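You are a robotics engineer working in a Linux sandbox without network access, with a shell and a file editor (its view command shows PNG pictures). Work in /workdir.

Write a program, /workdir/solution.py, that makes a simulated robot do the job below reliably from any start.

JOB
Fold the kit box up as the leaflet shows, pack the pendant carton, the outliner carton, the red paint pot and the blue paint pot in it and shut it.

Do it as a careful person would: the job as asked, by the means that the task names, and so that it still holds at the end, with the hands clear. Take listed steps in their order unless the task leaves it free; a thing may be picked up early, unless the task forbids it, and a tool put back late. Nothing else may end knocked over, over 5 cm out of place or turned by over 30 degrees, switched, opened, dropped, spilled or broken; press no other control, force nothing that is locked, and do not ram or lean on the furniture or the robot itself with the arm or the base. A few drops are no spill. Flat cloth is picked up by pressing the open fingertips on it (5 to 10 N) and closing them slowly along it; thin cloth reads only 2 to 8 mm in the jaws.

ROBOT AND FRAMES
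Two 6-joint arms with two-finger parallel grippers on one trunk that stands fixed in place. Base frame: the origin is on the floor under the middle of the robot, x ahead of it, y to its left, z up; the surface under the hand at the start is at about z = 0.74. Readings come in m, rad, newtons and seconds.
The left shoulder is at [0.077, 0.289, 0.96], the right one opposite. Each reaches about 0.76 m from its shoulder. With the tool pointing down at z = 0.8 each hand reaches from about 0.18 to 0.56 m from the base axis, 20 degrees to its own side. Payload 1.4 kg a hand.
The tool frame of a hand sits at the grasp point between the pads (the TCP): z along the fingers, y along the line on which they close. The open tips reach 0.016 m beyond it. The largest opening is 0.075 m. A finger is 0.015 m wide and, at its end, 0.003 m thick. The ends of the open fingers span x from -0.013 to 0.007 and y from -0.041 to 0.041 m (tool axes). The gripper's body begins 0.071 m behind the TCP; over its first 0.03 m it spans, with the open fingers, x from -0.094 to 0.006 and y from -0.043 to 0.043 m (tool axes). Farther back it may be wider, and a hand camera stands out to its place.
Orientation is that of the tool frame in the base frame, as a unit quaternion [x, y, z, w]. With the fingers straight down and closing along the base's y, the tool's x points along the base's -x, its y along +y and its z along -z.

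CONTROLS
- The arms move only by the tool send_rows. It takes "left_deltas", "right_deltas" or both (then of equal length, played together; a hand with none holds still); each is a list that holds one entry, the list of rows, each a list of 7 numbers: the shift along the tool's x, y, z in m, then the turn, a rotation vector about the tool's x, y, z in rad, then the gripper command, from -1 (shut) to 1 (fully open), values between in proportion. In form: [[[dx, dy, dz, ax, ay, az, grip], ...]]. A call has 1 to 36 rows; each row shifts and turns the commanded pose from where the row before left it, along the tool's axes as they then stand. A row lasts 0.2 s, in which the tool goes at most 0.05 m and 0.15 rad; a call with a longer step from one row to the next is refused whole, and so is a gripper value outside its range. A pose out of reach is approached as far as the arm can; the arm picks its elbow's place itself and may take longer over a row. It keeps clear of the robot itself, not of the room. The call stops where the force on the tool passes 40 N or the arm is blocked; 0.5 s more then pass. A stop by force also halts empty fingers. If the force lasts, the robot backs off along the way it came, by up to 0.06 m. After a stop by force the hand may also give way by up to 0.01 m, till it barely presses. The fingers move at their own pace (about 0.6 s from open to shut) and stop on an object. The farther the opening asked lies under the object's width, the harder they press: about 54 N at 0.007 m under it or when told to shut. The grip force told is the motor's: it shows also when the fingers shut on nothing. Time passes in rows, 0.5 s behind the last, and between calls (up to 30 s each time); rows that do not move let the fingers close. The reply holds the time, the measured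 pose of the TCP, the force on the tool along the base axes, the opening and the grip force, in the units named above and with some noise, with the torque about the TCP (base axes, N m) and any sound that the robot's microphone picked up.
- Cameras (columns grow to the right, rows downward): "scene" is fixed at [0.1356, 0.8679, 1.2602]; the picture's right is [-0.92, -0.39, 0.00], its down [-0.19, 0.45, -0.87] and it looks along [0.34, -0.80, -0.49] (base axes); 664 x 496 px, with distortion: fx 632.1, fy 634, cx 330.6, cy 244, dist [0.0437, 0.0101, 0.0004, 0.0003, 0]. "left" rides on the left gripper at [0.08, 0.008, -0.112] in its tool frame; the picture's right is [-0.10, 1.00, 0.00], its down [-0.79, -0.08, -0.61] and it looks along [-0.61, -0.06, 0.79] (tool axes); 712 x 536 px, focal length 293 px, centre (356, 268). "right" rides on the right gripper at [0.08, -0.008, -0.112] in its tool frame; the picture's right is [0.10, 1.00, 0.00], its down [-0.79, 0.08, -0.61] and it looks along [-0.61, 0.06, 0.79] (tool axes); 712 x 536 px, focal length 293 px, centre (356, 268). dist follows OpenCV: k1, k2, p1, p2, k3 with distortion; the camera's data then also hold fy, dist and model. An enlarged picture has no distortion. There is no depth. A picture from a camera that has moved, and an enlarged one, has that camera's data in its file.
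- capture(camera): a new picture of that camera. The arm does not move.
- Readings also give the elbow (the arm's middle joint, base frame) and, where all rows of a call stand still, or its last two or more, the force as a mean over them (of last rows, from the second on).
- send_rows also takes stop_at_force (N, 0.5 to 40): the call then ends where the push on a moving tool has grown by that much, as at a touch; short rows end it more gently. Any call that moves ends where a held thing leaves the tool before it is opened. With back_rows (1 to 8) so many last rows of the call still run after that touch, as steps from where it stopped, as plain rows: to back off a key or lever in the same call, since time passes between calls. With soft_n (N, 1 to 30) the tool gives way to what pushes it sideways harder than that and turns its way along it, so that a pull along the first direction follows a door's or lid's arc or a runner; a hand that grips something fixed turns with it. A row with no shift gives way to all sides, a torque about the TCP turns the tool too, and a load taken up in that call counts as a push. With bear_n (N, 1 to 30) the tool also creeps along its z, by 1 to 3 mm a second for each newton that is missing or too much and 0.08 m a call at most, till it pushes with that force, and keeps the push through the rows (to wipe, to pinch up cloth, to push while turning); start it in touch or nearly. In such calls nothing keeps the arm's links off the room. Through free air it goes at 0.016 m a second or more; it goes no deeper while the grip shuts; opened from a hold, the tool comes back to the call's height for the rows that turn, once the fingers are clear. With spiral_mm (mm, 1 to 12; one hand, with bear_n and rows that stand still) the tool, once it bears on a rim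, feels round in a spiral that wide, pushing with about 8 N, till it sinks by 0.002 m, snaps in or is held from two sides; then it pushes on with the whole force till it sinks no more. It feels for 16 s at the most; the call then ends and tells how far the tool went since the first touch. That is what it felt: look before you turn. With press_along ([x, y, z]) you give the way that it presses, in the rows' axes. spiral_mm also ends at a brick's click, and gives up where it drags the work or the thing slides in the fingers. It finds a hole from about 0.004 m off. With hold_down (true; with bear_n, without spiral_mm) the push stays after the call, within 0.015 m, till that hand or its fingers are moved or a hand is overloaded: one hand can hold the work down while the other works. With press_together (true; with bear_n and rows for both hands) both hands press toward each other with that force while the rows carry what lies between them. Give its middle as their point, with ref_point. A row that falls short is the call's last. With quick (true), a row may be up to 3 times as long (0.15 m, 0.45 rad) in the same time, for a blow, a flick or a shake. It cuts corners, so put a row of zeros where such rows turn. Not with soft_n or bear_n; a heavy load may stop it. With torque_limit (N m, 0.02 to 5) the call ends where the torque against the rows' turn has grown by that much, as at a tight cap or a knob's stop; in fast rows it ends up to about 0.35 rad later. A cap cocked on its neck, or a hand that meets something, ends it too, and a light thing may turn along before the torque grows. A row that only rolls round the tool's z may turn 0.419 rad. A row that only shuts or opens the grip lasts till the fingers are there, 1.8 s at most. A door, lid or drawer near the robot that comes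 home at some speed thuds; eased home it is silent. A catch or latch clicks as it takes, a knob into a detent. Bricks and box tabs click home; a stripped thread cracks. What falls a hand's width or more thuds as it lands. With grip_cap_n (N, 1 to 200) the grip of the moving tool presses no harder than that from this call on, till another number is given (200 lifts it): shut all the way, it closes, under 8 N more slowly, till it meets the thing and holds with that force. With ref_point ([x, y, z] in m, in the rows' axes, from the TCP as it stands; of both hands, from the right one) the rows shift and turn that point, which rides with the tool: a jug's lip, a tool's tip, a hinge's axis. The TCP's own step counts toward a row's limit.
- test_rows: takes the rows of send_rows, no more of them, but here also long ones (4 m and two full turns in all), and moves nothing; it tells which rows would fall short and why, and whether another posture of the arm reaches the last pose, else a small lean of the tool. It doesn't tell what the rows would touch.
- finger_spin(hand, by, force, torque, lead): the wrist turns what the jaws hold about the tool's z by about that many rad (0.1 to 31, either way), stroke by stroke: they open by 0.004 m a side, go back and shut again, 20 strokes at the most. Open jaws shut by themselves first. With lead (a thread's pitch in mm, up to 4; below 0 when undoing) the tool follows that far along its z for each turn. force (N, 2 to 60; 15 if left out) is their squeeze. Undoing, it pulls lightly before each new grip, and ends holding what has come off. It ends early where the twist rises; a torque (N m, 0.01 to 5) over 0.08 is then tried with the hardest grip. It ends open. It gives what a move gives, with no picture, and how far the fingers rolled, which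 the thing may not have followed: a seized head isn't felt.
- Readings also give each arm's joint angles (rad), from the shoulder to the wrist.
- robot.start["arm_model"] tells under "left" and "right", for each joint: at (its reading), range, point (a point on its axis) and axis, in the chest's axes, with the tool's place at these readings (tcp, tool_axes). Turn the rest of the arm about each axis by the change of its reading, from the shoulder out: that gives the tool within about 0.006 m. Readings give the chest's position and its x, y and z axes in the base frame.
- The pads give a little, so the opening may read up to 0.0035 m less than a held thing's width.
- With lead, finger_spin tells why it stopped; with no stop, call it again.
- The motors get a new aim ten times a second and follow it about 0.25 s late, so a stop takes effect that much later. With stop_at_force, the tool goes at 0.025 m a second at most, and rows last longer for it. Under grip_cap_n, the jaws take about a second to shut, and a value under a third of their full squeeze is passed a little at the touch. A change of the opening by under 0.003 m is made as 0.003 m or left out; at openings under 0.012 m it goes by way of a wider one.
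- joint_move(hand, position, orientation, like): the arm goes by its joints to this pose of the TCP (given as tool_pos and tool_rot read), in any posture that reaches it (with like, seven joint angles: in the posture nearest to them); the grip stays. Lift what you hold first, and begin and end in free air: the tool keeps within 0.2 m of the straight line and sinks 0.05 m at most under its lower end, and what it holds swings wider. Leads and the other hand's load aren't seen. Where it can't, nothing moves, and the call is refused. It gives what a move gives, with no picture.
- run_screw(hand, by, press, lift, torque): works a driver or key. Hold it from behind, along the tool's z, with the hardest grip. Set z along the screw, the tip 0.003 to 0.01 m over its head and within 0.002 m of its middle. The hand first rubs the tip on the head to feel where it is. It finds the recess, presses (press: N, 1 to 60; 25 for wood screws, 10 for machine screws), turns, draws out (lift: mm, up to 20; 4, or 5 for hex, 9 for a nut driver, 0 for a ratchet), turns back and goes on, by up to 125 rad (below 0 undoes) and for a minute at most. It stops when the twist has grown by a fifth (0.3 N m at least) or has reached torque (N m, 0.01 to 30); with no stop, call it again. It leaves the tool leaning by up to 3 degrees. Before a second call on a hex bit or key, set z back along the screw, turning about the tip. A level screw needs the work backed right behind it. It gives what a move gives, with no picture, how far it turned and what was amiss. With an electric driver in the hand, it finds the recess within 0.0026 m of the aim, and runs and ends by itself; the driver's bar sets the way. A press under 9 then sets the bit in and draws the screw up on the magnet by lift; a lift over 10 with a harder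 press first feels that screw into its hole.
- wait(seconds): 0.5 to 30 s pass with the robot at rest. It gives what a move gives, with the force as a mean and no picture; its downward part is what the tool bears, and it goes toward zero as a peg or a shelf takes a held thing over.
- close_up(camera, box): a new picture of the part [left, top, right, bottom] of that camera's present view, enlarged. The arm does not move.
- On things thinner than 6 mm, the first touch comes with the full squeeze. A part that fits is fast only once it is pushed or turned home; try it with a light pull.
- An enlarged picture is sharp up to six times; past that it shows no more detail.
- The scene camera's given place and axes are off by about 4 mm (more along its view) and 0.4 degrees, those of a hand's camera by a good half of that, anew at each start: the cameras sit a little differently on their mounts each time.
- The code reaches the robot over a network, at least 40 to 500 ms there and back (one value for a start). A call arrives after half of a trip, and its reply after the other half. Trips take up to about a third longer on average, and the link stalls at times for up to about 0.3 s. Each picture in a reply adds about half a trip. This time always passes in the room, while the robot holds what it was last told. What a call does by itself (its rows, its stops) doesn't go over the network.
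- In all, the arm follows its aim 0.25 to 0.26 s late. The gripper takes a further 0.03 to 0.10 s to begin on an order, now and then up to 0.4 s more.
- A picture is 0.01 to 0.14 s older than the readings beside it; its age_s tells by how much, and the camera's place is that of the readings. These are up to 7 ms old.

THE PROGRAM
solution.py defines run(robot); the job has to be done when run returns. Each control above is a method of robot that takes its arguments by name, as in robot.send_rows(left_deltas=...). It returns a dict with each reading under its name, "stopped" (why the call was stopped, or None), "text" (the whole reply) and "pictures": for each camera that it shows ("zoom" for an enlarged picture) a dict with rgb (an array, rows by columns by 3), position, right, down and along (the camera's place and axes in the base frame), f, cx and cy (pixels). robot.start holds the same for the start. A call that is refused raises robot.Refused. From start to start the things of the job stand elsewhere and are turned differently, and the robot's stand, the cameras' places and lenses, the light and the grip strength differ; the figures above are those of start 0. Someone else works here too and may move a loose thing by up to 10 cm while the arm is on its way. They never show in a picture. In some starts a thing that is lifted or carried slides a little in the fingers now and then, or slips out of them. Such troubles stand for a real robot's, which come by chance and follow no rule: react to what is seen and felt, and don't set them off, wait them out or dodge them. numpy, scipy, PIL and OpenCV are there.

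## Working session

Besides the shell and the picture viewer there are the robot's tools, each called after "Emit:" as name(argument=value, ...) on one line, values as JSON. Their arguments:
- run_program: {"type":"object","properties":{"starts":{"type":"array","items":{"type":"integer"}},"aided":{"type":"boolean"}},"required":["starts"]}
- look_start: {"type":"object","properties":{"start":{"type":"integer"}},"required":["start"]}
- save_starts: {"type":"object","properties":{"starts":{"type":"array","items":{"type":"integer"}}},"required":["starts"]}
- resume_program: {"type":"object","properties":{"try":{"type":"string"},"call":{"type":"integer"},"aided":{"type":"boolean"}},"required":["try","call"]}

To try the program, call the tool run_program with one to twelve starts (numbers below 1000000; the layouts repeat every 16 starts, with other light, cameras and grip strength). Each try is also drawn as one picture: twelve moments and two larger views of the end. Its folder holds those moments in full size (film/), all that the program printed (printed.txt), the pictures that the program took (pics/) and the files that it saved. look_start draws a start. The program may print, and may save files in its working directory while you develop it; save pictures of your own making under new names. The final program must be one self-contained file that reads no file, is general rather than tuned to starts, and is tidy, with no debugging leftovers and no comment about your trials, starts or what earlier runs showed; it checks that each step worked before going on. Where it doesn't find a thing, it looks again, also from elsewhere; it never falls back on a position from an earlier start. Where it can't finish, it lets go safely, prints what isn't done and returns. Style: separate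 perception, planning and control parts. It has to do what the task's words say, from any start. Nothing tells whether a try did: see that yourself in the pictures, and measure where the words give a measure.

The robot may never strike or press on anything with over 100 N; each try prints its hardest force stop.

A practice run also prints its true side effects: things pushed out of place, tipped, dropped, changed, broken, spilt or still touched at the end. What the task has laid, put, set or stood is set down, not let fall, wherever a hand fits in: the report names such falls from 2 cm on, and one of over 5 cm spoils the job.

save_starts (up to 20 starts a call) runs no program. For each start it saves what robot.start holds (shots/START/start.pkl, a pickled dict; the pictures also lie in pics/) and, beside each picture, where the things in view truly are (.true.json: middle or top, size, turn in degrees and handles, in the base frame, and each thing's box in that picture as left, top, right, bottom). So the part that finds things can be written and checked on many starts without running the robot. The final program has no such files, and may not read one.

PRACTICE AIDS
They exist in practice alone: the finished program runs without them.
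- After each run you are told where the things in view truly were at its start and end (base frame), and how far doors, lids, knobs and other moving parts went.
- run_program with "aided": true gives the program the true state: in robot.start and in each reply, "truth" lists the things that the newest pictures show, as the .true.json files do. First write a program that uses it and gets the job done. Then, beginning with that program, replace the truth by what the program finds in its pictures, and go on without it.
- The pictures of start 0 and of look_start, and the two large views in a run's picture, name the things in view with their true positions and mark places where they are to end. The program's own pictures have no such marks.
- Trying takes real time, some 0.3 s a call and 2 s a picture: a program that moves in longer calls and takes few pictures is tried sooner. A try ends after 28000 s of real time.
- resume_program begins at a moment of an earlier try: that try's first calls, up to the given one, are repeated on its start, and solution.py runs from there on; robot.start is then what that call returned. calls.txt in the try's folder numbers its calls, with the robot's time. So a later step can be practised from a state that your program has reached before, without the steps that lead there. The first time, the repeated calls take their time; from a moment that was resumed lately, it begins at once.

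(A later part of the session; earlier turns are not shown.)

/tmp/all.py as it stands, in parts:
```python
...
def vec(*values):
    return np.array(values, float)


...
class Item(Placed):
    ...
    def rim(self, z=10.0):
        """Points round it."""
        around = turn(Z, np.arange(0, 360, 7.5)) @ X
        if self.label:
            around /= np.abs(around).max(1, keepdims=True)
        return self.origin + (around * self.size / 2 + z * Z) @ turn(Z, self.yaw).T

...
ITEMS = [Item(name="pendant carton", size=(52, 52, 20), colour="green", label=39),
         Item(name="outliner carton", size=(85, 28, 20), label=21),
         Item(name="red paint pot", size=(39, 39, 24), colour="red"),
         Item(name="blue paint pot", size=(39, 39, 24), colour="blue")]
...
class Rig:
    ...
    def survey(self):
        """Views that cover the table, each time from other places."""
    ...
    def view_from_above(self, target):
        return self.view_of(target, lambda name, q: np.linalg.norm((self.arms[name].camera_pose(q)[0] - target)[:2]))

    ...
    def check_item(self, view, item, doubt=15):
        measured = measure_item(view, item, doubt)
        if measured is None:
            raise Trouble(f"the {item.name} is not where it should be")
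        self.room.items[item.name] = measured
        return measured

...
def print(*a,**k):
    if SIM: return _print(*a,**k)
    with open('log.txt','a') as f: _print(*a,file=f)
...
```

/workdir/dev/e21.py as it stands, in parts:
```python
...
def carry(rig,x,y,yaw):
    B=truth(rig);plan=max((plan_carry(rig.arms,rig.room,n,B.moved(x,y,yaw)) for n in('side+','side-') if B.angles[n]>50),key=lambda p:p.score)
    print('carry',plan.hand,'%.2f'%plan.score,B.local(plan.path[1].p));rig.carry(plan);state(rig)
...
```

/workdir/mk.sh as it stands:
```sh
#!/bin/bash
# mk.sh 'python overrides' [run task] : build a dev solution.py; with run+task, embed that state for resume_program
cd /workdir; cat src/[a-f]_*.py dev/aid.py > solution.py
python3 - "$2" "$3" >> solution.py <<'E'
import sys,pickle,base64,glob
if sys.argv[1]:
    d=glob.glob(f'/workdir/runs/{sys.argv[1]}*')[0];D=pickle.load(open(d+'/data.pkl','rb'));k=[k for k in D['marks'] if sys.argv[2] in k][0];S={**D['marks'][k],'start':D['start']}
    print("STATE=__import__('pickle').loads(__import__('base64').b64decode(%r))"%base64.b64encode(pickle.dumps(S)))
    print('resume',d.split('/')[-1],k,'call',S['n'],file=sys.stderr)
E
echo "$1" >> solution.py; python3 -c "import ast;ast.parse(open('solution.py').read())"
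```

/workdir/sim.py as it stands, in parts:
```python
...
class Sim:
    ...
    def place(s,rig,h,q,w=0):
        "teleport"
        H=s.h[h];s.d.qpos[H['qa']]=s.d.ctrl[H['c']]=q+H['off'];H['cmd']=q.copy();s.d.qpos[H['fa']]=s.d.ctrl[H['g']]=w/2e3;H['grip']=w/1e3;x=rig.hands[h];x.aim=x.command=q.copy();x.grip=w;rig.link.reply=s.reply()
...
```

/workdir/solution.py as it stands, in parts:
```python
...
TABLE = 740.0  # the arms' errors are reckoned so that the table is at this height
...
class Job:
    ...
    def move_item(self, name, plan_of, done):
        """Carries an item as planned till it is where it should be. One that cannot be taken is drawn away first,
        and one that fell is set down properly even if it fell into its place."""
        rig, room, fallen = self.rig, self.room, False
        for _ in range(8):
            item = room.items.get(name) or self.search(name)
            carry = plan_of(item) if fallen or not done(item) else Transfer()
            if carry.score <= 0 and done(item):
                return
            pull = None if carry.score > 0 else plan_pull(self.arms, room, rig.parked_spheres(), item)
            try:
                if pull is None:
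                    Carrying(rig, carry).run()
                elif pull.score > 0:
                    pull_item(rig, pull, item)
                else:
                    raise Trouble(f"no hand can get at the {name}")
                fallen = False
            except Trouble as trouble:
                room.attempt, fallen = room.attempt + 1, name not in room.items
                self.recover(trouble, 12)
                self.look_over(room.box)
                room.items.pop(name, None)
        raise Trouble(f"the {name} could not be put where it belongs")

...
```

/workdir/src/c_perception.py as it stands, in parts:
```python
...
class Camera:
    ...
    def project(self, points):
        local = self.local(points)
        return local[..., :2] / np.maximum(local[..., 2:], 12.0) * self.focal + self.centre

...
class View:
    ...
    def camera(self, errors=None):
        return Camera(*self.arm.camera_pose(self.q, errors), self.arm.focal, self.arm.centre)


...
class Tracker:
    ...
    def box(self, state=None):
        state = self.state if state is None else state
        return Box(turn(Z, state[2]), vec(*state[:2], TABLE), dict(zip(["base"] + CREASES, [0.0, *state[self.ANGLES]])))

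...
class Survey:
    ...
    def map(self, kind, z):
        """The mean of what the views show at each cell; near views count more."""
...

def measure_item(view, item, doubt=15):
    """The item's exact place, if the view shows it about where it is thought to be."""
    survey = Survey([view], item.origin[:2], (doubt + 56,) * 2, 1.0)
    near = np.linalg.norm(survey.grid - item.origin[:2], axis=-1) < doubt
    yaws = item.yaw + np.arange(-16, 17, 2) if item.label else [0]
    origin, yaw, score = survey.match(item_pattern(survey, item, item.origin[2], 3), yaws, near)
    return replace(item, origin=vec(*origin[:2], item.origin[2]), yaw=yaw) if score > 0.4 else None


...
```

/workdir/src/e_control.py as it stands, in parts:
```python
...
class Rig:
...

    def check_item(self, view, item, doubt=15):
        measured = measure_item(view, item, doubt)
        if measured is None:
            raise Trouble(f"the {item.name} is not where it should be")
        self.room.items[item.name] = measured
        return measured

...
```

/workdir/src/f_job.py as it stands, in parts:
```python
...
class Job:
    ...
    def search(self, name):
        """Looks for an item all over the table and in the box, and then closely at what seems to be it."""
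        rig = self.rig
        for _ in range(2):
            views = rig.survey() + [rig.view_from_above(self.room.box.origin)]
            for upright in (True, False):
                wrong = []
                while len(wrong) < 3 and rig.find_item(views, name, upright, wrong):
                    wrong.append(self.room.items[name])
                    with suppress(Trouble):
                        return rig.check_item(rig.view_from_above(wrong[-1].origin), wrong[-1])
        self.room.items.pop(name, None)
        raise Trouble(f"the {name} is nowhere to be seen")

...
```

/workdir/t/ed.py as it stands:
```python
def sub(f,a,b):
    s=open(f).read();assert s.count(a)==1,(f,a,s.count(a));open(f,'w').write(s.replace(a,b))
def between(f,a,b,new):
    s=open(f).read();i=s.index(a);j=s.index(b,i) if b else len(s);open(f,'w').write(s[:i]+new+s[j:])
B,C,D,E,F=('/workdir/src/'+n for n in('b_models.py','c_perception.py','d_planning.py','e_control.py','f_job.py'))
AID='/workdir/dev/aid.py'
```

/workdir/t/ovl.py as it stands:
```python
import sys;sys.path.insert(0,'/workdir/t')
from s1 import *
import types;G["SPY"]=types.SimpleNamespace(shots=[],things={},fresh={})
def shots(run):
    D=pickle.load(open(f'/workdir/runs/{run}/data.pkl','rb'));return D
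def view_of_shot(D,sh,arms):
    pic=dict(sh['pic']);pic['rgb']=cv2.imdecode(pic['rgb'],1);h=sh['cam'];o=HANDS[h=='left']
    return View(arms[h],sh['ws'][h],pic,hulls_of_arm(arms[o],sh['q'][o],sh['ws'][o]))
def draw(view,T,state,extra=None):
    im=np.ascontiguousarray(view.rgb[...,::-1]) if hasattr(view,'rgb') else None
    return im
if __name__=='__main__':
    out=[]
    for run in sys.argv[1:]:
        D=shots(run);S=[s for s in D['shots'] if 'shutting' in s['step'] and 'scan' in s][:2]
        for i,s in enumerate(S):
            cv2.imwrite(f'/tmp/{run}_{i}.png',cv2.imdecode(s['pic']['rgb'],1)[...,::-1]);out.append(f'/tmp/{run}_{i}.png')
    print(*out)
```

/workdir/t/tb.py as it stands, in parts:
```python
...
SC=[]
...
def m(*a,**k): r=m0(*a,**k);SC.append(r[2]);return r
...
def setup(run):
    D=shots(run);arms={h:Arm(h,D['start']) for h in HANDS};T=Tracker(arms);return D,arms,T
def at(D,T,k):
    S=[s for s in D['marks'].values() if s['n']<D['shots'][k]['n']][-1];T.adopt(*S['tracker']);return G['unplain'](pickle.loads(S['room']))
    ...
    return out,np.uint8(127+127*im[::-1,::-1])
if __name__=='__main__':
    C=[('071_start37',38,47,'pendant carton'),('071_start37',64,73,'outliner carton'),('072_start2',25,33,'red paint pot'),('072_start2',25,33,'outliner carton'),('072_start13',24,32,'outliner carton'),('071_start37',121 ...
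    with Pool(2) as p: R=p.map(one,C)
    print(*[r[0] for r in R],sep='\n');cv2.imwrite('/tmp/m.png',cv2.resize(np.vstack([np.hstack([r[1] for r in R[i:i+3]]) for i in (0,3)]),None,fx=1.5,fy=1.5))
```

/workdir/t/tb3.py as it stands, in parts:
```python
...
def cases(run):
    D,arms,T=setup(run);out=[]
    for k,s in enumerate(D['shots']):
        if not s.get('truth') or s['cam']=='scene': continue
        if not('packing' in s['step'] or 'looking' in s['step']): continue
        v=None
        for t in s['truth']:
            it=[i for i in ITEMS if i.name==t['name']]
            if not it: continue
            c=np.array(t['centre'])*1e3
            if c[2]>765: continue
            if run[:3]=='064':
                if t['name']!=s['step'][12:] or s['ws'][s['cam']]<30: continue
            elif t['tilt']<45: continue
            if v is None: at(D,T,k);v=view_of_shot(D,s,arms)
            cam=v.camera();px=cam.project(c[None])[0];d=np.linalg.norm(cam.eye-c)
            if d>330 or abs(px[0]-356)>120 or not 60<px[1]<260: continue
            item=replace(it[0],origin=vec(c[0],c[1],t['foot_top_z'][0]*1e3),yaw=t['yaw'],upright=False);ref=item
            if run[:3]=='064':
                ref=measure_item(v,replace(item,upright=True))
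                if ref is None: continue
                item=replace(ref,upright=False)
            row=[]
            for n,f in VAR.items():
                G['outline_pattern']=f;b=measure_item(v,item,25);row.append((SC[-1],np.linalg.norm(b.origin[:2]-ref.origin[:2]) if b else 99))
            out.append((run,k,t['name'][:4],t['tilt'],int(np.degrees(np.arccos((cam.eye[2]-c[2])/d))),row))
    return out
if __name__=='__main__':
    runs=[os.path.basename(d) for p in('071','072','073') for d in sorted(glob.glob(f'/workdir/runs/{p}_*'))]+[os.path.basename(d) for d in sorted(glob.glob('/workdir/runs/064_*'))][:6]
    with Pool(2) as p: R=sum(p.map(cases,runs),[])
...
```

Emit:
resume_program(try="064_start37", call=872, aided=true)

```text
start 37: the program ran to its end; ended at 3238 s after 503 calls; force stops 0; side effects: kit liner was dropped, not set down; kit tiles was dropped, not set down; pendant carton was let fall 7 cm into its place; outliner carton was let fall 11 cm into its place; picture: runs/074_start37/film.png
truly, at the start (base frame, m): kit box middle [0.489, 0.15, 0.741], turned 12.0 degrees; pendant carton middle [0.624, -0.257, 0.75], turned 83.0 degrees; kit box inside top [0.489, 0.151, 0.743], turned 12.0 degrees; outliner carton middle [0.482, -0.213, 0.75], turned 164.0 degrees; red paint pot middle [0.315, -0.049, 0.752], turned -123.0 degrees; blue paint pot middle [0.298, -0.151, 0.752], turned -107.0 degrees; kit box left side middle [0.388, 0.129, 0.741], turned to -0.0 degrees (shut 90.0, open 0.0); kit box left front ear middle [0.41, 0.023, 0.741], turned to -0.0 degrees (shut 90.0, open 0.0); kit box left back ear middle [0.367, 0.234, 0.741], turned to 0.0 degrees (shut 90.0, open 0.0); kit box front wall middle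 [0.511, 0.043, 0.741], turned to -0.0 degrees (shut 90.0, open 0.0); kit box wall top middle [0.517, 0.014, 0.741], turned to -0.0 degrees (shut 90.0, open 0.0); kit box back wall middle [0.467, 0.256, 0.741], turned to -0.0 degrees (shut 90.0, open 0.0); kit box inner wall middle [0.523, -0.015, 0.741], turned to -0.0 degrees (shut 90.0, open 0.0); kit box left lid wing middle [0.356, 0.341, 0.741], turned to 0.0 degrees (shut 90.0, open 0.0); kit box lid middle [0.447, 0.356, 0.741], turned to 0.0 degrees (shut 90.0, open 0.0); kit box right side middle [0.59, 0.17, 0.741], turned to -0.0 degrees (shut 90.0, open 0.0)
truly, at the end (base frame, m): kit box back wall middle [0.376, 0.097, 0.768], turned to 87.9 degrees (shut 90.0, open 0.0); kit box wall top middle [0.373, -0.064, 0.795], turned to 75.6 degrees (shut 90.0, open 0.0); kit box front wall middle [0.373, -0.067, 0.768], turned to 89.7 degrees (shut 90.0, open 0.0); kit box inner wall middle [0.373, -0.06, 0.77], turned to 103.4 degrees (shut 90.0, open 0.0); kit box lid flap middle [0.373, -0.056, 0.766], turned to 85.3 degrees (shut 90.0, open 0.0); kit box left lid wing middle [0.302, 0.02, 0.771], turned to 88.1 degrees (shut 90.0, open 0.0); kit box lid middle [0.375, 0.021, 0.791], turned to 94.6 degrees (shut 90.0, open 0.0); kit box left side middle [0.298, 0.016, 0.768], turned to 89.7 degrees (shut 90.0, open 0.0); kit box right side middle [0.451, 0.013, 0.768], turned to 89.7 degrees (shut 90.0, open 0.0)
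truly, parts that move: kit box left side turns from 90 (shut) to 0 (open) degrees: -0 at the start, -0 to 89.7 on the way, 89.7 at the end; kit box left front ear turns from 90 (shut) to 0 (open) degrees: -0 at the start, -0 to 89.7 on the way, 89.6 at the end; kit box left back ear turns from 90 (shut) to 0 (open) degrees: 0 at the start, 0 to 97.1 on the way, 89.9 at the end; kit box front wall turns from 90 (shut) to 0 (open) degrees: -0 at the start, -0 to 89.7 on the way, 89.7 at the end; kit box wall top turns from 90 (shut) to 0 (open) degrees: -0 at the start, -0 to 77.6 on the way, 75.6 at the end; kit box back wall turns from 90 (shut) to 0 (open) degrees: -0 at the start, -0 to 90.5 on the way, 87.9 at the end; kit box inner wall turns from 90 (shut) to 0 (open) degrees: -0 at the start, -0 to 103.7 on the way, 103.4 at the end; kit box left lid wing turns from 90 (shut) to 0 (open) degrees: 0 at the start, 0 to 88.1 on the way, 88.1 at the end
```

```bash
cd /workdir; grep -v "^  box\|lag \|SOUND" runs/074_start37/log.txt | sed 's/np.int64//; s/array//' | cut -c1-130 | head -130
```

```text
== packing the pendant carton (call 872, t 0, real 1)
  carry pend right 1.36 [ 623 -261] (-10 -24,4) -> [343  48 743] (90 -0,-24)
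    seen (([5, 5]), (4)) w67.9 true [1 4 0] 0
  DROP pend at [-30  31 102]
Trying again: the pendant carton is not in the jaws
    seen (([-2, -3]), (4)) w0.0 true [-3 -2  0] 0
  FOUND pend true [-15  24  13] tilt 0 yaw 175.0 as [-14  23   3] [52 52 20] shot 13
  carry pend left 1.43 [354  36] (-96 1,12) -> [343  47 743] (-90 0,12)
    seen (([ 2, -1]), (0)) w67.9 true [-1  1  0] 0
  DROP pend at [-40  21  66]
Trying again: the pendant carton is not in the jaws
    seen (([-1, -3]), (2)) w0.0 true [-1 -1  0] 0
  FOUND pend true [-28  33  13] tilt 0 yaw -180.0 as [-28  31   3] [52 52 20] shot 27
  carry pend left 1.12 [340  45] (-87 7,12) -> [343  48 743] (-89 8,12)
    seen (([2, 0]), (-2)) w68.3 true [0 2 0] 0
  DROP pend at [-29  22  62]
Trying again: the pendant carton is not in the jaws
    seen (([ 0, -3]), (0)) w0.0 true [-1 -2  0] 0
  FOUND pend true [-28  32  13] tilt 0 yaw -180.0 as [-27  31   3] [52 52 20] shot 41
  carry pend left 1.13 [341  45] (-89 8,12) -> [343  48 743] (-89 8,12)
    seen (([ 2, -1]), (0)) w68.3 true [-1  1  0] 0
    seen (([ 0, -1]), (2)) w60.5 true [-3  0  0] 0
  PACKED pend true [-28  34  13] tilt 0 yaw -180.0
== packing the outliner carton (call 1014, t 2465, real 207)
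  carry outl right 1.41 [ 479 -219] (-20 -22,8) -> [400  44 743] (90 -0,-24)
    seen (([6, 2]), (4)) w44.1 true [3 6 0] 0
  DROP outl at [30 16 91]
Trying again: the outliner carton is not in the jaws
    seen None w0.0 true [109   6   3] 180
    seen (([1, 3]), (0)) w0.0 true [34 24  0] 180
  FOUND outl true [23 27 13] tilt 180 yaw -101.0 as [-10   5   3] [85 28 20] shot 58
  PACKED outl true [23 27 13] tilt 180 yaw -101.0
== packing the red paint pot (call 1054, t 2554, real 252)
  carry red  right 0.87 [ 366 -303] (-30 -0,-0) -> [329 -25 743] (30 -0,-0)
    seen (([ 3, -2]), (0)) w55.4 true [ 0 -1  0] 0
  DROP red  at [ -2 -63 117]
Trying again: the red paint pot is not in the jaws
    seen (([0, 0]), (0)) w0.0 true [-4 -2  0] 180
  FOUND red  true [ 48 -36  15] tilt 180 yaw 93.0 as [ 52 -34   3] [39 39 24] shot 72
  carry red  right 0.74 [419 -21] (90 -0,-12) -> [329 -22 743] (30 -10,-6)
    seen (([-4,  3]), (0)) w55.0 true [-4 -2  0] 180
STOP 1108 stopped in row 5 (right hand): the held thing left the tool; the commanded pose is now the
Trying again: the red paint pot is not in the jaws
    regain right [ -0.  -1. -13.  15.  -2.   3.]
  DROP red  at [  21 -228  162]
    seen (([-2, -4]), (0)) w0.0 true [-5 -5  0] 180
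  FOUND red  true [ 48 -35  15] tilt 180 yaw 93.0 as [ 51 -34   3] [39 39 24] shot 85
  carry red  right 0.46 [420 -19] (0 -24,-0) -> [331 -24 743] (60 -12,-21)
    seen (([-1,  1]), (0)) w55.0 true [-3 -1  0] 180
STOP 1147 stopped in row 8 (right hand): the held thing left the tool; the commanded pose is now the
  DROP red  at [  3 -30 126]
Trying again: the red paint pot is not in the jaws
    regain right [ 1. -0. -4.  3.  2.  2.]
    seen (([-3,  0]), (0)) w0.0 true [-6 -3  0] 180
  FOUND red  true [ 28 -30  15] tilt 180 yaw 120.0 as [ 31 -27   3] [39 39 24] shot 98
  carry red  right 0.58 [404 -12] (90 -0,-24) -> [345 -13 743] (30 -21,-12)
    seen (([-2,  1]), (0)) w55.0 true [-3 -3  0] 180
    seen (([ 1, -3]), (-300)) w46.8 true [-1 -4  0] 180
  PACKED red  true [-29 -32  15] tilt 180 yaw 62.0
== packing the blue paint pot (call 1193, t 2846, real 347)
  carry blue right 0.87 [ 290 -260] (-60 -12,21) -> [400 -22 743] (90 0,-24)
    seen (([ 5, -6]), (0)) w54.6 true [ 0 -2  0] 0
  DROP blue at [ -41 -224  122]
Trying again: the blue paint pot is not in the jaws
    seen (([ 0, -2]), (0)) w0.0 true [-2 -2  0] 0
  FOUND blue true [ -90 -159   12] tilt 0 yaw -84.0 as [ -88 -159    0] [39 39 24] shot 114
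  carry blue right 0.96 [ 290 -149] (60 -12,-21) -> [402 -26 743] (92 1,-24)
    seen (([2, 3]), (0)) w54.6 true [-2  0  0] 0
  DROP blue at [ -80 -139   96]
Trying again: the blue paint pot is not in the jaws
    seen (([ 1, -4]), (0)) w0.0 true [-2 -2  0] 0
  FOUND blue true [ -78 -150   12] tilt 0 yaw -84.0 as [ -75 -152    0] [39 39 24] shot 127
  carry blue right 0.87 [ 303 -142] (120 6,-10) -> [401 -26 743] (92 0,-12)
    seen (([0, 4]), (0)) w54.6 true [-3  2  0] 0
  DROP blue at [ 18 -82 157]
Trying again: the blue paint pot is not in the jaws
    seen (([ 2, -1]), (0)) w0.0 true [-1  2  7] 86
  FOUND blue true [ -40 -106   19] tilt 86 yaw 64.0 as [ -37 -109    0] [39 39 24] shot 141
  carry blue right 0.73 [340 -97] (90 -0,-24) -> [402 -25 743] (92 1,-24)
    seen (([-6, 13]), (0)) w54.2 true [-3  3  7] 86
    seen (([-1, 11]), (-2)) w46.4 true [ -1 -12   7] 86
  PACKED blue true [ 26 -51  22] tilt 86 yaw 91.0
== shutting the lid (call 1327, t 3144, real 442)
  push left 1.00 (0 -0,38) (0 -0,33)
    ajar [ 2 -7] [ 4 -1] back=91/90 lid=59/60 flap=67/62 edge [-87 104] 91
    ajar [ 1 -4] [4 3] back=89/90 lid=62/62 flap=115/115 edge [-56  86] 92
    flap 110 edge [-59  86]
DONE
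end call 1375 t 3238
```

```bash
cd /workdir/t && cat > tb4.py <<'E'
from tb import *
D,arms,T=setup('074_start37');at(D,T,57);room=G['unplain'](pickle.loads(D['marks']['packing the outliner carton']['room']));ims=[]
for k,c in ((56,None),(57,(-10,5))):
    v=view_of_shot(D,D['shots'][k],arms);im=np.uint8(np.clip(v.rgb,0,255))[:400,:,::-1].copy()
    if c:
        for yaw in range(0,180,10):
            it=replace(ITEMS[1],origin=room.box.at(*c,3),yaw=yaw);r=measure_item(v,it,6)
            if SC[-1]>.35:
                print('yaw',yaw,'%.2f'%SC[-1])
                if r: cv2.polylines(im,[np.int32(v.camera().project(r.rim(20)))],True,(0,0,255),1)
    ims.append(im)
cv2.imwrite('/tmp/m.png',np.hstack(ims))
E
python3 tb4.py | grep -v seen
```

```text
yaw 70 0.47
yaw 80 0.50
yaw 90 0.50
yaw 100 0.50
yaw 110 0.41
```

View /tmp/m.png

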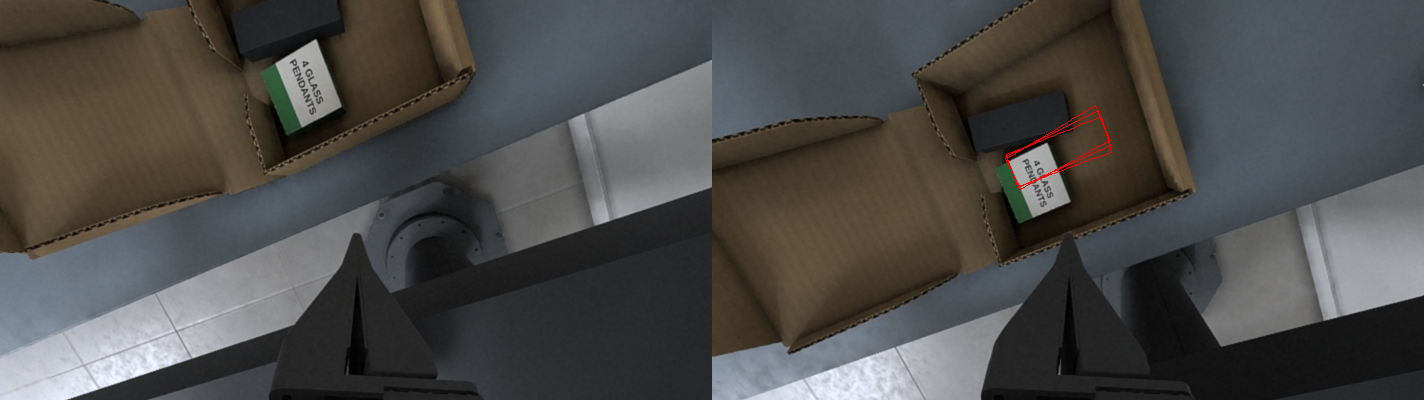

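```bash
cd /workdir/t && cat > tb5.py <<'E'
from tb import *
import glob,os
def cases(run):
    D,arms,T=setup(run);out=[]
    for k,s in enumerate(D['shots']):
        if not s.get('truth') or s['cam']=='scene' or s['pic']['rgb'] is None: continue
        if 'packing' not in s['step'] and 'looking' not in s['step'] and k%6: continue
        v=None
        for t in s['truth']:
            it=[i for i in ITEMS if i.name==t['name']]
            if not it or t['tilt']>20: continue
            c=np.array(t['centre'])*1e3
            if c[2]>765: continue
            if v is None:
                try: at(D,T,k)
                except Exception: break
                v=view_of_shot(D,s,arms)
            cam=v.camera();px=cam.project(c[None])[0];d=np.linalg.norm(cam.eye-c)
            if d>380 or abs(px[0]-356)>100 or not 80<px[1]<215 or cam.eye[2]-c[2]<.85*d: continue
            item=replace(it[0],origin=vec(c[0],c[1],t['foot_top_z'][0]*1e3),yaw=t['yaw']);b=measure_item(v,item)
            out.append((t['name'][:4],SC[-1],run,k))
    return out
if __name__=='__main__':
    runs=[os.path.basename(d) for p in('064','071','073','074') for d in sorted(glob.glob(f'/workdir/runs/{p}_*'))]
    with Pool(2) as p: R=sum(p.map(cases,runs),[])
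    for n in('pend','outl','red ','blue'):
        A=sorted(r[1:] for r in R if r[0]==n);print(n,len(A),'pct',np.round(np.percentile([a[0] for a in A],[5,25,50,95])*100),[(round(float(a[0]),2),a[1][:3]+a[1][9:],a[2]) for a in A[:4]])
E
python3 tb5.py | grep -v seen
```

```text
pend 65 pct [104. 122. 135. 158.] [(0.94, '07437', 75), (0.95, '07437', 117), (0.99, '06431', 136), (1.04, '07337', 38)]
outl 35 pct [ 93. 109. 126. 136.] [(0.84, '06431', 134), (0.93, '07337', 160), (0.94, '07337', 117), (0.96, '07337', 199)]
red  72 pct [53. 65. 73. 82.] [(0.49, '06430', 152), (0.51, '06429', 143), (0.52, '06435', 145), (0.52, '06434', 119)]
blue 30 pct [66. 70. 75. 81.] [(0.6, '06434', 120), (0.66, '06430', 166), (0.66, '07137', 132), (0.66, '06437', 146)]
```

```bash
cd /workdir/t && cat > e76.py <<'E'
from ed import *
sub(C,'''def measure_item(view, item, doubt=15):
    """The item's exact place, if the view shows it about where it is thought to be."""
''','''def measure_item(view, item, doubt=15, strict=False):
    """The item's exact place, if the view shows it about where it is thought to be. Unless it is strict, a part
    of a carton will do."""
''')
sub(C,'''    return replace(item, origin=vec(*origin[:2], item.origin[2]), yaw=yaw) if score > 0.4 else None
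''','''    least = 0.65 if strict and item.label else 0.4
    return replace(item, origin=vec(*origin[:2], item.origin[2]), yaw=yaw) if score > least else None
''')
sub(E,'''    def check_item(self, view, item, doubt=15):
        measured = measure_item(view, item, doubt)
''','''    def check_item(self, view, item, doubt=15, strict=False):
        measured = measure_item(view, item, doubt, strict)
''')
sub(F,'''        for _ in range(2):
            views = rig.survey() + [rig.view_from_above(self.room.box.origin)]
''','''        for strict in (True, False):
            views = rig.survey() + [rig.view_from_above(self.room.box.origin)]
''')
sub(F,"return rig.check_item(rig.view_from_above(wrong[-1].origin), wrong[-1])","return rig.check_item(rig.view_from_above(wrong[-1].origin), wrong[-1], strict=strict)")
E
python3 e76.py && cd .. && ./mk.sh 'DROPS=2;SEED=11;SPAN=(12,30)' 064_start37 "packing the pendant"
```

```text
resume 064_start37 packing the pendant carton call 872
```

Emit:
resume_program(try="064_start37", call=872, aided=true)

```text
start 37: the program ran to its end; ended at 3607 s after 686 calls; force stops 0; side effects: kit blue was dropped, not set down; kit liner was dropped, not set down; outliner carton was let fall 9 cm into its place; picture: runs/075_start37/film.png
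truly, at the start (base frame, m): kit box middle [0.489, 0.15, 0.741], turned 12.0 degrees; pendant carton middle [0.624, -0.257, 0.75], turned 83.0 degrees; kit box inside top [0.489, 0.151, 0.743], turned 12.0 degrees; outliner carton middle [0.482, -0.213, 0.75], turned 164.0 degrees; red paint pot middle [0.315, -0.049, 0.752], turned -123.0 degrees; blue paint pot middle [0.298, -0.151, 0.752], turned -107.0 degrees; kit box left side middle [0.388, 0.129, 0.741], turned to -0.0 degrees (shut 90.0, open 0.0); kit box left front ear middle [0.41, 0.023, 0.741], turned to -0.0 degrees (shut 90.0, open 0.0); kit box left back ear middle [0.367, 0.234, 0.741], turned to 0.0 degrees (shut 90.0, open 0.0); kit box front wall middle [0.511, 0.043, 0.741], turned to -0.0 degrees (shut 90.0, open 0.0); kit box wall top middle [0.517, 0.014, 0.741], turned to -0.0 degrees (shut 90.0, open 0.0); kit box back wall middle [0.467, 0.256, 0.741], turned to -0.0 degrees (shut 90.0, open 0.0); kit box inner wall middle [0.523, -0.015, 0.741], turned to -0.0 degrees (shut 90.0, open 0.0); kit box left lid wing middle [0.356, 0.341, 0.741], turned to 0.0 degrees (shut 90.0, open 0.0); kit box lid middle [0.447, 0.356, 0.741], turned to 0.0 degrees (shut 90.0, open 0.0); kit box right side middle [0.59, 0.17, 0.741], turned to -0.0 degrees (shut 90.0, open 0.0)
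truly, at the end (base frame, m): kit box middle [0.37, 0.026, 0.741], turned 1.0 degrees; blue paint pot middle [0.609, -0.482, 0.758], turned 133.0 degrees; kit box left back ear middle [0.32, 0.1, 0.768], turned to 96.6 degrees (shut 90.0, open 0.0); kit box back wall middle [0.368, 0.108, 0.768], turned to 89.7 degrees (shut 90.0, open 0.0); kit box wall top middle [0.372, -0.052, 0.795], turned to 76.6 degrees (shut 90.0, open 0.0); kit box front wall middle [0.372, -0.055, 0.768], turned to 89.6 degrees (shut 90.0, open 0.0); kit box inner wall middle [0.372, -0.048, 0.77], turned to 102.4 degrees (shut 90.0, open 0.0); kit box lid middle [0.37, 0.032, 0.791], turned to 92.8 degrees (shut 90.0, open 0.0); kit box lid flap middle [0.371, -0.045, 0.766], turned to 87.4 degrees (shut 90.0, open 0.0); kit box left lid wing middle [0.297, 0.027, 0.771], turned to 88.1 degrees (shut 90.0, open 0.0); kit box left side middle [0.293, 0.024, 0.768], turned to 89.8 degrees (shut 90.0, open 0.0); kit box right side middle [0.446, 0.028, 0.768], turned to 89.5 degrees (shut 90.0, open 0.0)
truly, parts that move: kit box left side turns from 90 (shut) to 0 (open) degrees: -0 at the start, -0 to 89.8 on the way, 89.8 at the end; kit box left front ear turns from 90 (shut) to 0 (open) degrees: -0 at the start, -0 to 89.6 on the way, 89.6 at the end; kit box left back ear turns from 90 (shut) to 0 (open) degrees: 0 at the start, 0 to 97.3 on the way, 96.6 at the end; kit box front wall turns from 90 (shut) to 0 (open) degrees: -0 at the start, -0 to 89.6 on the way, 89.6 at the end; kit box wall top turns from 90 (shut) to 0 (open) degrees: -0 at the start, -0 to 77.6 on the way, 76.6 at the end; kit box back wall turns from 90 (shut) to 0 (open) degrees: -0 at the start, -0 to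 90.5 on the way, 89.7 at the end; kit box inner wall turns from 90 (shut) to 0 (open) degrees: -0 at the start, -0 to 102.4 on the way, 102.4 at the end; kit box left lid wing turns from 90 (shut) to 0 (open) degrees: 0 at the start, 0 to 88.1 on the way, 88.1 at the end
```

```bash
cd /workdir; grep -v "^  box\|lag \|SOUND" runs/075_start37/log.txt | sed 's/np.int64//; s/array//' | cut -c1-130 | head -130
```

```text
== packing the pendant carton (call 872, t 0, real 0)
  carry pend right 1.36 [ 623 -261] (-10 -24,4) -> [343  48 743] (90 -0,-24)
    seen (([5, 5]), (4)) w67.9 true [1 4 0] 0
  DROP pend at [ 224 -146  134]
Trying again: the pendant carton is not in the jaws
    seen (([-1,  3]), (2)) w0.4 true [-3  3  0] 0
  FOUND pend true [ 229 -186   10] tilt 0 yaw 101.0 as [ 231 -186    0] [52 52 20] shot 13
  carry pend right 1.28 [ 598 -174] (12 -23,-5) -> [343  47 743] (90 -0,-24)
    seen (([2, 0]), (0)) w67.5 true [-2  0  0] 0
Trying again: the pendant carton is not in the jaws
  DROP pend at [ 130 -275  156]
    seen (([-2,  3]), (2)) w0.0 true [-4  3  0] 0
  FOUND pend true [225 -99  10] tilt 0 yaw 101.0 as [227 -99   0] [52 52 20] shot 26
  carry pend right 1.07 [594 -87] (10 -22,-12) -> [343  47 743] (88 7,-24)
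    regain right [ -2. -14.  48. -15.  -6.  -1.]
    seen (([4, 1]), (0)) w68.3 true [-2  0  0] 0
    seen (([-3, -4]), (-2)) w60.1 true [-5 -4  0] 0
  PACKED pend true [-30  30  13] tilt 0 yaw 179.0
== packing the outliner carton (call 964, t 2322, real 81)
  carry outl right 1.41 [ 479 -219] (-20 -22,8) -> [400  45 743] (90 -0,-24)
    seen (([7, 0]), (4)) w45.2 true [3 6 0] 0
  DROP outl at [19 21 82]
Trying again: the outliner carton is not in the jaws
    seen (([-3, -3]), (2)) w0.0 true [-8 -2  0] 0
  FOUND outl true [46 21 13] tilt 0 yaw -99.0 as [51 20  3] [85 28 20] shot 42
Trying again: no hand can get at the outliner carton
    seen (([-2, -3]), (2)) w0.0 true [-8 -2  0] 0
  FOUND outl true [47 21 13] tilt 0 yaw -99.0 as [53 20  3] [85 28 20] shot 54
Trying again: no hand can get at the outliner carton
    seen (([-3, -4]), (0)) w0.0 true [-8 -2  0] 0
  FOUND outl true [46 21 13] tilt 0 yaw -99.0 as [51 19  3] [85 28 20] shot 66
Trying again: no hand can get at the outliner carton
    seen (([-2, -3]), (2)) w0.0 true [-8 -2  0] 0
  FOUND outl true [47 21 13] tilt 0 yaw -99.0 as [53 20  3] [85 28 20] shot 78
Trying again: no hand can get at the outliner carton
    seen (([-2, -3]), (2)) w0.0 true [-8 -2  0] 0
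  FOUND outl true [46 21 13] tilt 0 yaw -99.0 as [52 20  3] [85 28 20] shot 90
Trying again: no hand can get at the outliner carton
    seen (([-2, -3]), (2)) w0.0 true [-8 -2  0] 0
  FOUND outl true [47 21 13] tilt 0 yaw -99.0 as [53 20  3] [85 28 20] shot 102
Trying again: no hand can get at the outliner carton
    seen (([-2, -3]), (2)) w0.0 true [-8 -2  0] 0
  FOUND outl true [47 21 13] tilt 0 yaw -99.0 as [53 20  3] [85 28 20] shot 114
Trying again: no hand can get at the outliner carton
  FAILED the outliner carton could not be put where it belongs outl true [47 21 13] tilt 0 yaw -99.0
== packing the red paint pot (call 1168, t 2802, real 273)
  carry red  right 1.48 [ 366 -303] (90 -0,-0) -> [339 -15 743] (90 -0,-0)
    seen (([3, 0]), (0)) w55.0 true [ 0 -1  0] 0
  DROP red  at [ -4 -45 116]
Trying again: the red paint pot is not in the jaws
    seen None w0.0 true [192 298  10] 86
    seen (([-6, -3]), (0)) w0.0 true [-12  -5   7] 86
  FOUND red  true [ 58 -48  22] tilt 86 yaw -96.0 as [ 64 -45   3] [39 39 24] shot 130
  carry red  right 1.46 [431 -33] (90 -0,-12) -> [339 -15 743] (90 -0,-12)
    seen (([-6, 13]), (0)) w55.0 true [-6 -2  7] 86
  DROP red  at [ 52 -34 106]
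Trying again: the red paint pot is not in the jaws
    seen (([-1, -3]), (0)) w0.0 true [-7 -5  7] 86
  FOUND red  true [ 28 -46  22] tilt 86 yaw -98.0 as [ 34 -45   3] [39 39 24] shot 144
  carry red  right 0.75 [406 -15] (120 -6,10) -> [344 -11 743] (92 -0,12)
    seen (([-7, -2]), (0)) w55.4 true [-6 -2  7] 86
    seen (([-2, -6]), (-332)) w46.4 true [-5 -9  7] 86
  PACKED red  true [-33 -47  22] tilt 86 yaw -90.0
== packing the blue paint pot (call 1265, t 3011, real 376)
  carry blue right 1.48 [ 290 -260] (90 -0,-0) -> [400 -10 743] (92 -0,-0)
    seen (([ 3, -1]), (0)) w54.6 true [ 0 -2  0] 0
  DROP blue at [ 50 -75 167]
Trying again: the blue paint pot is not in the jaws
    seen None w0.0 true [-7 -1  7] 86
    seen (([1, 2]), (0)) w0.0 true [-4 -1  7] 86
  FOUND blue true [ 233 -513   19] tilt 86 yaw 22.0 as [ 238 -510    0] [39 39 24] shot 162
  pull blue right 0.85 [ 633 -469] (-0 -23,42) -> [ 610 -380]
    seen (([0, 0]), (0)) w0.0 true [-5 -3  7] 86
    seen None w0.0 true [ 17 -96   7] 82
Trying again: the blue paint pot is not where it should be
    seen None w0.0 true [-5  0  7] 82
    seen (([-4,  6]), (0)) w0.0 true [-5  0  7] 82
  FOUND blue true [ 218 -519   19] tilt 82 yaw 44.0 as [ 219 -513    0] [39 39 24] shot 177
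  pull blue right 0.32 [ 613 -474] (-0 -26,50) -> [ 610 -380]
    seen (([0, 0]), (0)) w0.0 true [-1 -6  7] 82
    seen None w0.0 true [  4 -94   7] 85
Trying again: the blue paint pot is not where it should be
    seen None w0.0 true [-1  1  7] 85
    seen (([-4,  6]), (0)) w0.0 true [-1  1  7] 85
  FOUND blue true [ 205 -517   19] tilt 85 yaw -157.0 as [ 202 -512    0] [39 39 24] shot 192
  pull blue right 0.38 [ 595 -474] (-0 -26,50) -> [ 590 -380]
    seen (([0, 0]), (0)) w0.0 true [ 3 -5  7] 85
    seen None w0.0 true [ 26 -90   6] 78
Trying again: the blue paint pot is not where it should be
    seen None w0.0 true [-8  1  6] 78
    seen (([-5,  8]), (0)) w0.0 true [-8  1  6] 78
  FOUND blue true [ 216 -521   18] tilt 78 yaw 133.0 as [ 220 -514    0] [39 39 24] shot 207
Trying again: no hand can get at the blue paint pot
    seen None w0.0 true [-5 -2  6] 78
    seen (([-5,  8]), (0)) w0.0 true [-8  1  6] 78
  FOUND blue true [ 215 -521   18] tilt 78 yaw 133.0 as [ 218 -514    0] [39 39 24] shot 220
Trying again: no hand can get at the blue paint pot
    seen None w0.0 true [-5 -2  6] 78
    seen (([-1,  5]), (0)) w0.0 true [-5 -2  6] 78
  FOUND blue true [ 215 -521   18] tilt 78 yaw 133.0 as [ 220 -514    0] [39 39 24] shot 233
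Trying again: no hand can get at the blue paint pot
    seen None w0.0 true [-8  1  6] 78
    seen (([-5,  8]), (0)) w0.0 true [-8  1  6] 78
  FOUND blue true [ 215 -521   18] tilt 78 yaw 133.0 as [ 219 -514    0] [39 39 24] shot 246
Trying again: no hand can get at the blue paint pot
  FAILED the blue paint pot could not be put where it belongs blue true [ 215 -521   18] tilt 78 yaw 133.0
== shutting the lid (call 1509, t 3508, real 615)
  push left 1.00 (3 -2,38) (3 -1,33)
    ajar [2 0] [4 0] back=89/90 lid=64/62 flap=61/62 edge [-90 101] 59
    ajar [1 2] [3 3] back=89/90 lid=66/66 flap=112/118 edge [-59  77] 95
    flap 116 edge [-56  77]
DONE
end call 1558 t 3607
```

```bash
cd /workdir/t && cat > e77.py <<'E'
from ed import *
sub(F,'''        """Carries an item as planned till it is where it should be. One that cannot be taken is drawn away first,
        and one that fell is set down properly even if it fell into its place."""
''','''        """Carries an item as planned till it is where it should be. One that cannot be taken is drawn away first,
        and one that fell into its place or into the box is set down properly if a hand can get at it."""
''')
sub(F,"            if carry.score <= 0 and done(item):\n","            if carry.score <= 0 and (done(item) or item.origin[2] > TABLE):\n")
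E
python3 e77.py && cd .. && grep -n "def leeway" -A14 src/d_planning.py; grep -n "in_box" src/*.py; ./fin.sh && mkdir -p bak/076 && cp -r solution.py src dev bak/076/
```

```text
776:def leeway(box, item):
777-    """How far an item is from where the wings and the flap will come down, and from the back wall."""
778-    rim = box.local(item.rim())[:, :2]
779-    return np.minimum(rim - (-67, -66), (67, 79) - rim).min()
780-
781-
782-def plan_packing(arms, room, others, item):
783-    """An item goes to its slot, or a little beside it if that leaves more room to its neighbours."""
784-    def slotted(item, aside=0 * X):
785-        x, y, yaw = SLOTS[item.name]
786-        place = vec(-x if room.box.lid_right else x, y, CARD) + aside
787-        return replace(item, origin=room.box.at(*place), yaw=room.box.yaw + yaw)
788-
789-    def spacing(aside):
790-        target = slotted(item, aside)
src/e_control.py:361:            in_box = np.abs(room.box.local(item.origin)).max() < 75
src/e_control.py:362:            room.items[name] = replace(item, origin=item.origin + CARD * Z * in_box)
2931 lines; longest 120 over 130: 0 over 120: 0
```

Emit:
run_program(starts=[64,65,66,67,68,69,70,71,72,73,74,75])

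```text
start 64: the program ran to its end; ended at 2409 s after 1006 calls; force stops 2, the hardest at 40 N; side effects: none; picture: runs/076_start64/film.png
truly, at the start (base frame, m): kit box middle [0.39, 0.134, 0.741], turned -17.0 degrees; pendant carton middle [0.564, -0.222, 0.75], turned -150.0 degrees; kit box inside top [0.391, 0.136, 0.743], turned -17.0 degrees; outliner carton middle [0.446, -0.129, 0.75], turned -173.0 degrees; red paint pot middle [0.59, -0.005, 0.752], turned 13.0 degrees; blue paint pot middle [0.33, -0.154, 0.752], turned -10.0 degrees; kit box left front ear middle [0.261, 0.061, 0.741], turned to -0.0 degrees (shut 90.0, open 0.0); kit box front wall middle [0.359, 0.031, 0.741], turned to -0.0 degrees (shut 90.0, open 0.0); kit box wall top middle [0.35, 0.002, 0.741], turned to -0.0 degrees (shut 90.0, open 0.0); kit box left side middle [0.292, 0.164, 0.741], turned to -0.0 degrees (shut 90.0, open 0.0); kit box inner wall middle [0.342, -0.026, 0.741], turned to -0.0 degrees (shut 90.0, open 0.0); kit box right front ear middle [0.458, 0.002, 0.741], turned to -0.0 degrees (shut 90.0, open 0.0); kit box right side middle [0.489, 0.104, 0.741], turned to -0.0 degrees (shut 90.0, open 0.0); kit box left back ear middle [0.323, 0.267, 0.741], turned to 0.0 degrees (shut 90.0, open 0.0); kit box back wall middle [0.422, 0.238, 0.741], turned to -0.0 degrees (shut 90.0, open 0.0); kit box right back ear middle [0.52, 0.207, 0.741], turned to 0.0 degrees (shut 90.0, open 0.0)
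truly, at the end (base frame, m): kit box middle [0.373, 0.014, 0.741], turned -2.0 degrees; kit box left back ear middle [0.328, 0.093, 0.768], turned to 89.5 degrees (shut 90.0, open 0.0); kit box back wall middle [0.375, 0.096, 0.768], turned to 87.8 degrees (shut 90.0, open 0.0); kit box wall top middle [0.371, -0.065, 0.795], turned to 88.3 degrees (shut 90.0, open 0.0); kit box front wall middle [0.371, -0.068, 0.768], turned to 89.5 degrees (shut 90.0, open 0.0); kit box inner wall middle [0.371, -0.061, 0.769], turned to 91.0 degrees (shut 90.0, open 0.0); kit box lid flap middle [0.371, -0.056, 0.766], turned to 85.1 degrees (shut 90.0, open 0.0); kit box lid middle [0.373, 0.021, 0.791], turned to 94.7 degrees (shut 90.0, open 0.0); kit box left lid wing middle [0.304, 0.02, 0.771], turned to 96.9 degrees (shut 90.0, open 0.0); kit box left side middle [0.297, 0.016, 0.768], turned to 89.7 degrees (shut 90.0, open 0.0); kit box right side middle [0.45, 0.012, 0.768], turned to 89.7 degrees (shut 90.0, open 0.0)
truly, parts that move: kit box left front ear turns from 90 (shut) to 0 (open) degrees: -0 at the start, -10 to 151 on the way, 89.6 at the end; kit box front wall turns from 90 (shut) to 0 (open) degrees: -0 at the start, -0.3 to 91.1 on the way, 89.5 at the end; kit box wall top turns from 90 (shut) to 0 (open) degrees: -0 at the start, -0.3 to 90.6 on the way, 88.3 at the end; kit box left side turns from 90 (shut) to 0 (open) degrees: -0 at the start, -0 to 141.1 on the way, 89.7 at the end; kit box inner wall turns from 90 (shut) to 0 (open) degrees: -0 at the start, -0.1 to 124.8 on the way, 91 at the end; kit box right front ear turns from 90 (shut) to 0 (open) degrees: -0 at the start, -12.6 to 146.8 on the way, 89.6 at the end; kit box right side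 turns from 90 (shut) to 0 (open) degrees: -0 at the start, -0 to 140.7 on the way, 89.7 at the end; kit box left back ear turns from 90 (shut) to 0 (open) degrees: 0 at the start, -10.3 to 159.7 on the way, 89.5 at the end
Trying again: the right arm did not get through: stopped in row 4 (right hand): the force on the tool passed its limit at 40 N (the readings are from after the stop); the commanded pose is now the measured one
Trying again: the right arm did not get through: stopped in row 3 (right hand): the force on the tool passed its limit at 40 N (the readings are from after the stop); the commanded pose is now the measured one
The box is folded, packed and shut.

start 65: the program ran to its end; ended at 2354 s after 986 calls; force stops 0; side effects: none; picture: runs/076_start65/film.png
truly, at the start (base frame, m): kit box middle [0.444, -0.022, 0.741], turned 3.0 degrees; pendant carton middle [0.312, -0.241, 0.75], turned 121.0 degrees; kit box inside top [0.444, -0.02, 0.743], turned 3.0 degrees; outliner carton middle [0.489, -0.314, 0.75], turned 147.0 degrees; red paint pot middle [0.315, -0.37, 0.752], turned -9.0 degrees; blue paint pot middle [0.598, -0.253, 0.752], turned -165.0 degrees; kit box left side middle [0.341, -0.027, 0.741], turned to -0.0 degrees (shut 90.0, open 0.0); kit box left back ear middle [0.336, 0.08, 0.741], turned to 0.0 degrees (shut 90.0, open 0.0); kit box left front ear middle [0.347, -0.135, 0.741], turned to -0.0 degrees (shut 90.0, open 0.0); kit box inner wall middle [0.453, -0.189, 0.741], turned to -0.0 degrees (shut 90.0, open 0.0); kit box back wall middle [0.438, 0.086, 0.741], turned to -0.0 degrees (shut 90.0, open 0.0); kit box wall top middle [0.451, -0.16, 0.741], turned to -0.0 degrees (shut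 90.0, open 0.0); kit box left lid wing middle [0.341, 0.188, 0.741], turned to 0.0 degrees (shut 90.0, open 0.0); kit box front wall middle [0.45, -0.13, 0.741], turned to -0.0 degrees (shut 90.0, open 0.0); kit box lid middle [0.433, 0.189, 0.741], turned to 0.0 degrees (shut 90.0, open 0.0); kit box right side middle [0.547, -0.017, 0.741], turned to -0.0 degrees (shut 90.0, open 0.0)
truly, at the end (base frame, m): kit box middle [0.375, 0.017, 0.741], turned 0.0 degrees; kit box left back ear middle [0.327, 0.096, 0.768], turned to 89.5 degrees (shut 90.0, open 0.0); kit box back wall middle [0.375, 0.1, 0.768], turned to 87.8 degrees (shut 90.0, open 0.0); kit box wall top middle [0.375, -0.061, 0.795], turned to 88.2 degrees (shut 90.0, open 0.0); kit box front wall middle [0.375, -0.065, 0.768], turned to 89.5 degrees (shut 90.0, open 0.0); kit box inner wall middle [0.375, -0.058, 0.769], turned to 91.0 degrees (shut 90.0, open 0.0); kit box lid middle [0.375, 0.024, 0.791], turned to 94.7 degrees (shut 90.0, open 0.0); kit box left lid wing middle [0.304, 0.022, 0.771], turned to 92.8 degrees (shut 90.0, open 0.0); kit box left side middle [0.298, 0.017, 0.768], turned to 89.7 degrees (shut 90.0, open 0.0); kit box right side middle [0.451, 0.017, 0.768], turned to 89.7 degrees (shut 90.0, open 0.0)
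truly, parts that move: kit box left side turns from 90 (shut) to 0 (open) degrees: -0 at the start, -0 to 136.6 on the way, 89.7 at the end; kit box left back ear turns from 90 (shut) to 0 (open) degrees: 0 at the start, -4.2 to 148.4 on the way, 89.5 at the end; kit box left front ear turns from 90 (shut) to 0 (open) degrees: -0 at the start, -4.2 to 144.5 on the way, 89.6 at the end; kit box inner wall turns from 90 (shut) to 0 (open) degrees: -0 at the start, -0.1 to 122.4 on the way, 91 at the end; kit box back wall turns from 90 (shut) to 0 (open) degrees: -0 at the start, -1.4 to 90.5 on the way, 87.8 at the end; kit box wall top turns from 90 (shut) to 0 (open) degrees: -0 at the start, -0.1 to 90.6 on the way, 88.2 at the end; kit box left lid wing turns from 90 (shut) to 0 (open) degrees: 0 at the start, 0 to 155.5 on the way, 92.8 at the end; kit box front wall turns from 90 (shut) to 0 (open) degrees: -0 at the start, -0.3 to 91.9 on the way, 89.5 at the end
Trying again: the outliner carton is not in the jaws
The box is folded, packed and shut.

start 66: the program ran to its end; ended at 2092 s after 866 calls; force stops 0; side effects: none; picture: runs/076_start66/film.png
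truly, at the start (base frame, m): kit box middle [0.353, 0.021, 0.741], turned 6.0 degrees; pendant carton middle [0.511, -0.253, 0.75], turned -118.0 degrees; kit box inside top [0.353, 0.023, 0.743], turned 6.0 degrees; outliner carton middle [0.425, -0.324, 0.75], turned 69.0 degrees; red paint pot middle [0.3, -0.248, 0.752], turned 129.0 degrees; blue paint pot middle [0.24, -0.404, 0.752], turned -111.0 degrees; kit box left side middle [0.25, 0.01, 0.741], turned to -0.0 degrees (shut 90.0, open 0.0); kit box left front ear middle [0.263, -0.097, 0.741], turned to -0.0 degrees (shut 90.0, open 0.0); kit box left back ear middle [0.239, 0.117, 0.741], turned to 0.0 degrees (shut 90.0, open 0.0); kit box front wall middle [0.365, -0.086, 0.741], turned to -0.0 degrees (shut 90.0, open 0.0); kit box back wall middle [0.341, 0.129, 0.741], turned to -0.0 degrees (shut 90.0, open 0.0); kit box wall top middle [0.368, -0.116, 0.741], turned to -0.0 degrees (shut 90.0, open 0.0); kit box right side middle [0.455, 0.033, 0.741], turned to -0.0 degrees (shut 90.0, open 0.0); kit box inner wall middle [0.372, -0.145, 0.741], turned to -0.0 degrees (shut 90.0, open 0.0); kit box right front ear middle [0.467, -0.074, 0.741], turned to -0.0 degrees (shut 90.0, open 0.0); kit box right back ear middle [0.443, 0.14, 0.741], turned to 0.0 degrees (shut 90.0, open 0.0)
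truly, at the end (base frame, m): kit box middle [0.373, 0.018, 0.741], turned -3.0 degrees; kit box left back ear middle [0.33, 0.099, 0.768], turned to 89.5 degrees (shut 90.0, open 0.0); kit box back wall middle [0.377, 0.1, 0.768], turned to 87.8 degrees (shut 90.0, open 0.0); kit box wall top middle [0.369, -0.06, 0.795], turned to 87.7 degrees (shut 90.0, open 0.0); kit box front wall middle [0.369, -0.064, 0.768], turned to 89.5 degrees (shut 90.0, open 0.0); kit box inner wall middle [0.369, -0.057, 0.769], turned to 91.5 degrees (shut 90.0, open 0.0); kit box left lid wing middle [0.304, 0.026, 0.771], turned to 96.0 degrees (shut 90.0, open 0.0); kit box lid middle [0.374, 0.025, 0.791], turned to 94.7 degrees (shut 90.0, open 0.0); kit box left side middle [0.297, 0.022, 0.768], turned to 89.7 degrees (shut 90.0, open 0.0); kit box right side middle [0.45, 0.014, 0.768], turned to 89.7 degrees (shut 90.0, open 0.0); leaflet middle [0.657, 0.148, 0.873], turned -83.0 degrees
truly, parts that move: kit box left side turns from 90 (shut) to 0 (open) degrees: -0 at the start, -0 to 138.8 on the way, 89.7 at the end; kit box left front ear turns from 90 (shut) to 0 (open) degrees: -0 at the start, -8.5 to 159.8 on the way, 89.6 at the end; kit box left back ear turns from 90 (shut) to 0 (open) degrees: 0 at the start, -8.5 to 145.6 on the way, 89.5 at the end; kit box front wall turns from 90 (shut) to 0 (open) degrees: -0 at the start, -0.3 to 91.7 on the way, 89.5 at the end; kit box back wall turns from 90 (shut) to 0 (open) degrees: -0 at the start, -1.4 to 90.5 on the way, 87.8 at the end; kit box wall top turns from 90 (shut) to 0 (open) degrees: -0 at the start, -0.1 to 89.6 on the way, 87.7 at the end; kit box right side turns from 90 (shut) to 0 (open) degrees: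 -0 at the start, -0 to 141 on the way, 89.7 at the end; kit box inner wall turns from 90 (shut) to 0 (open) degrees: -0 at the start, -0.1 to 124.6 on the way, 91.5 at the end
The box is folded, packed and shut.

start 67: the program ran to its end; ended at 2718 s after 1061 calls; force stops 0; side effects: none; picture: runs/076_start67/film.png
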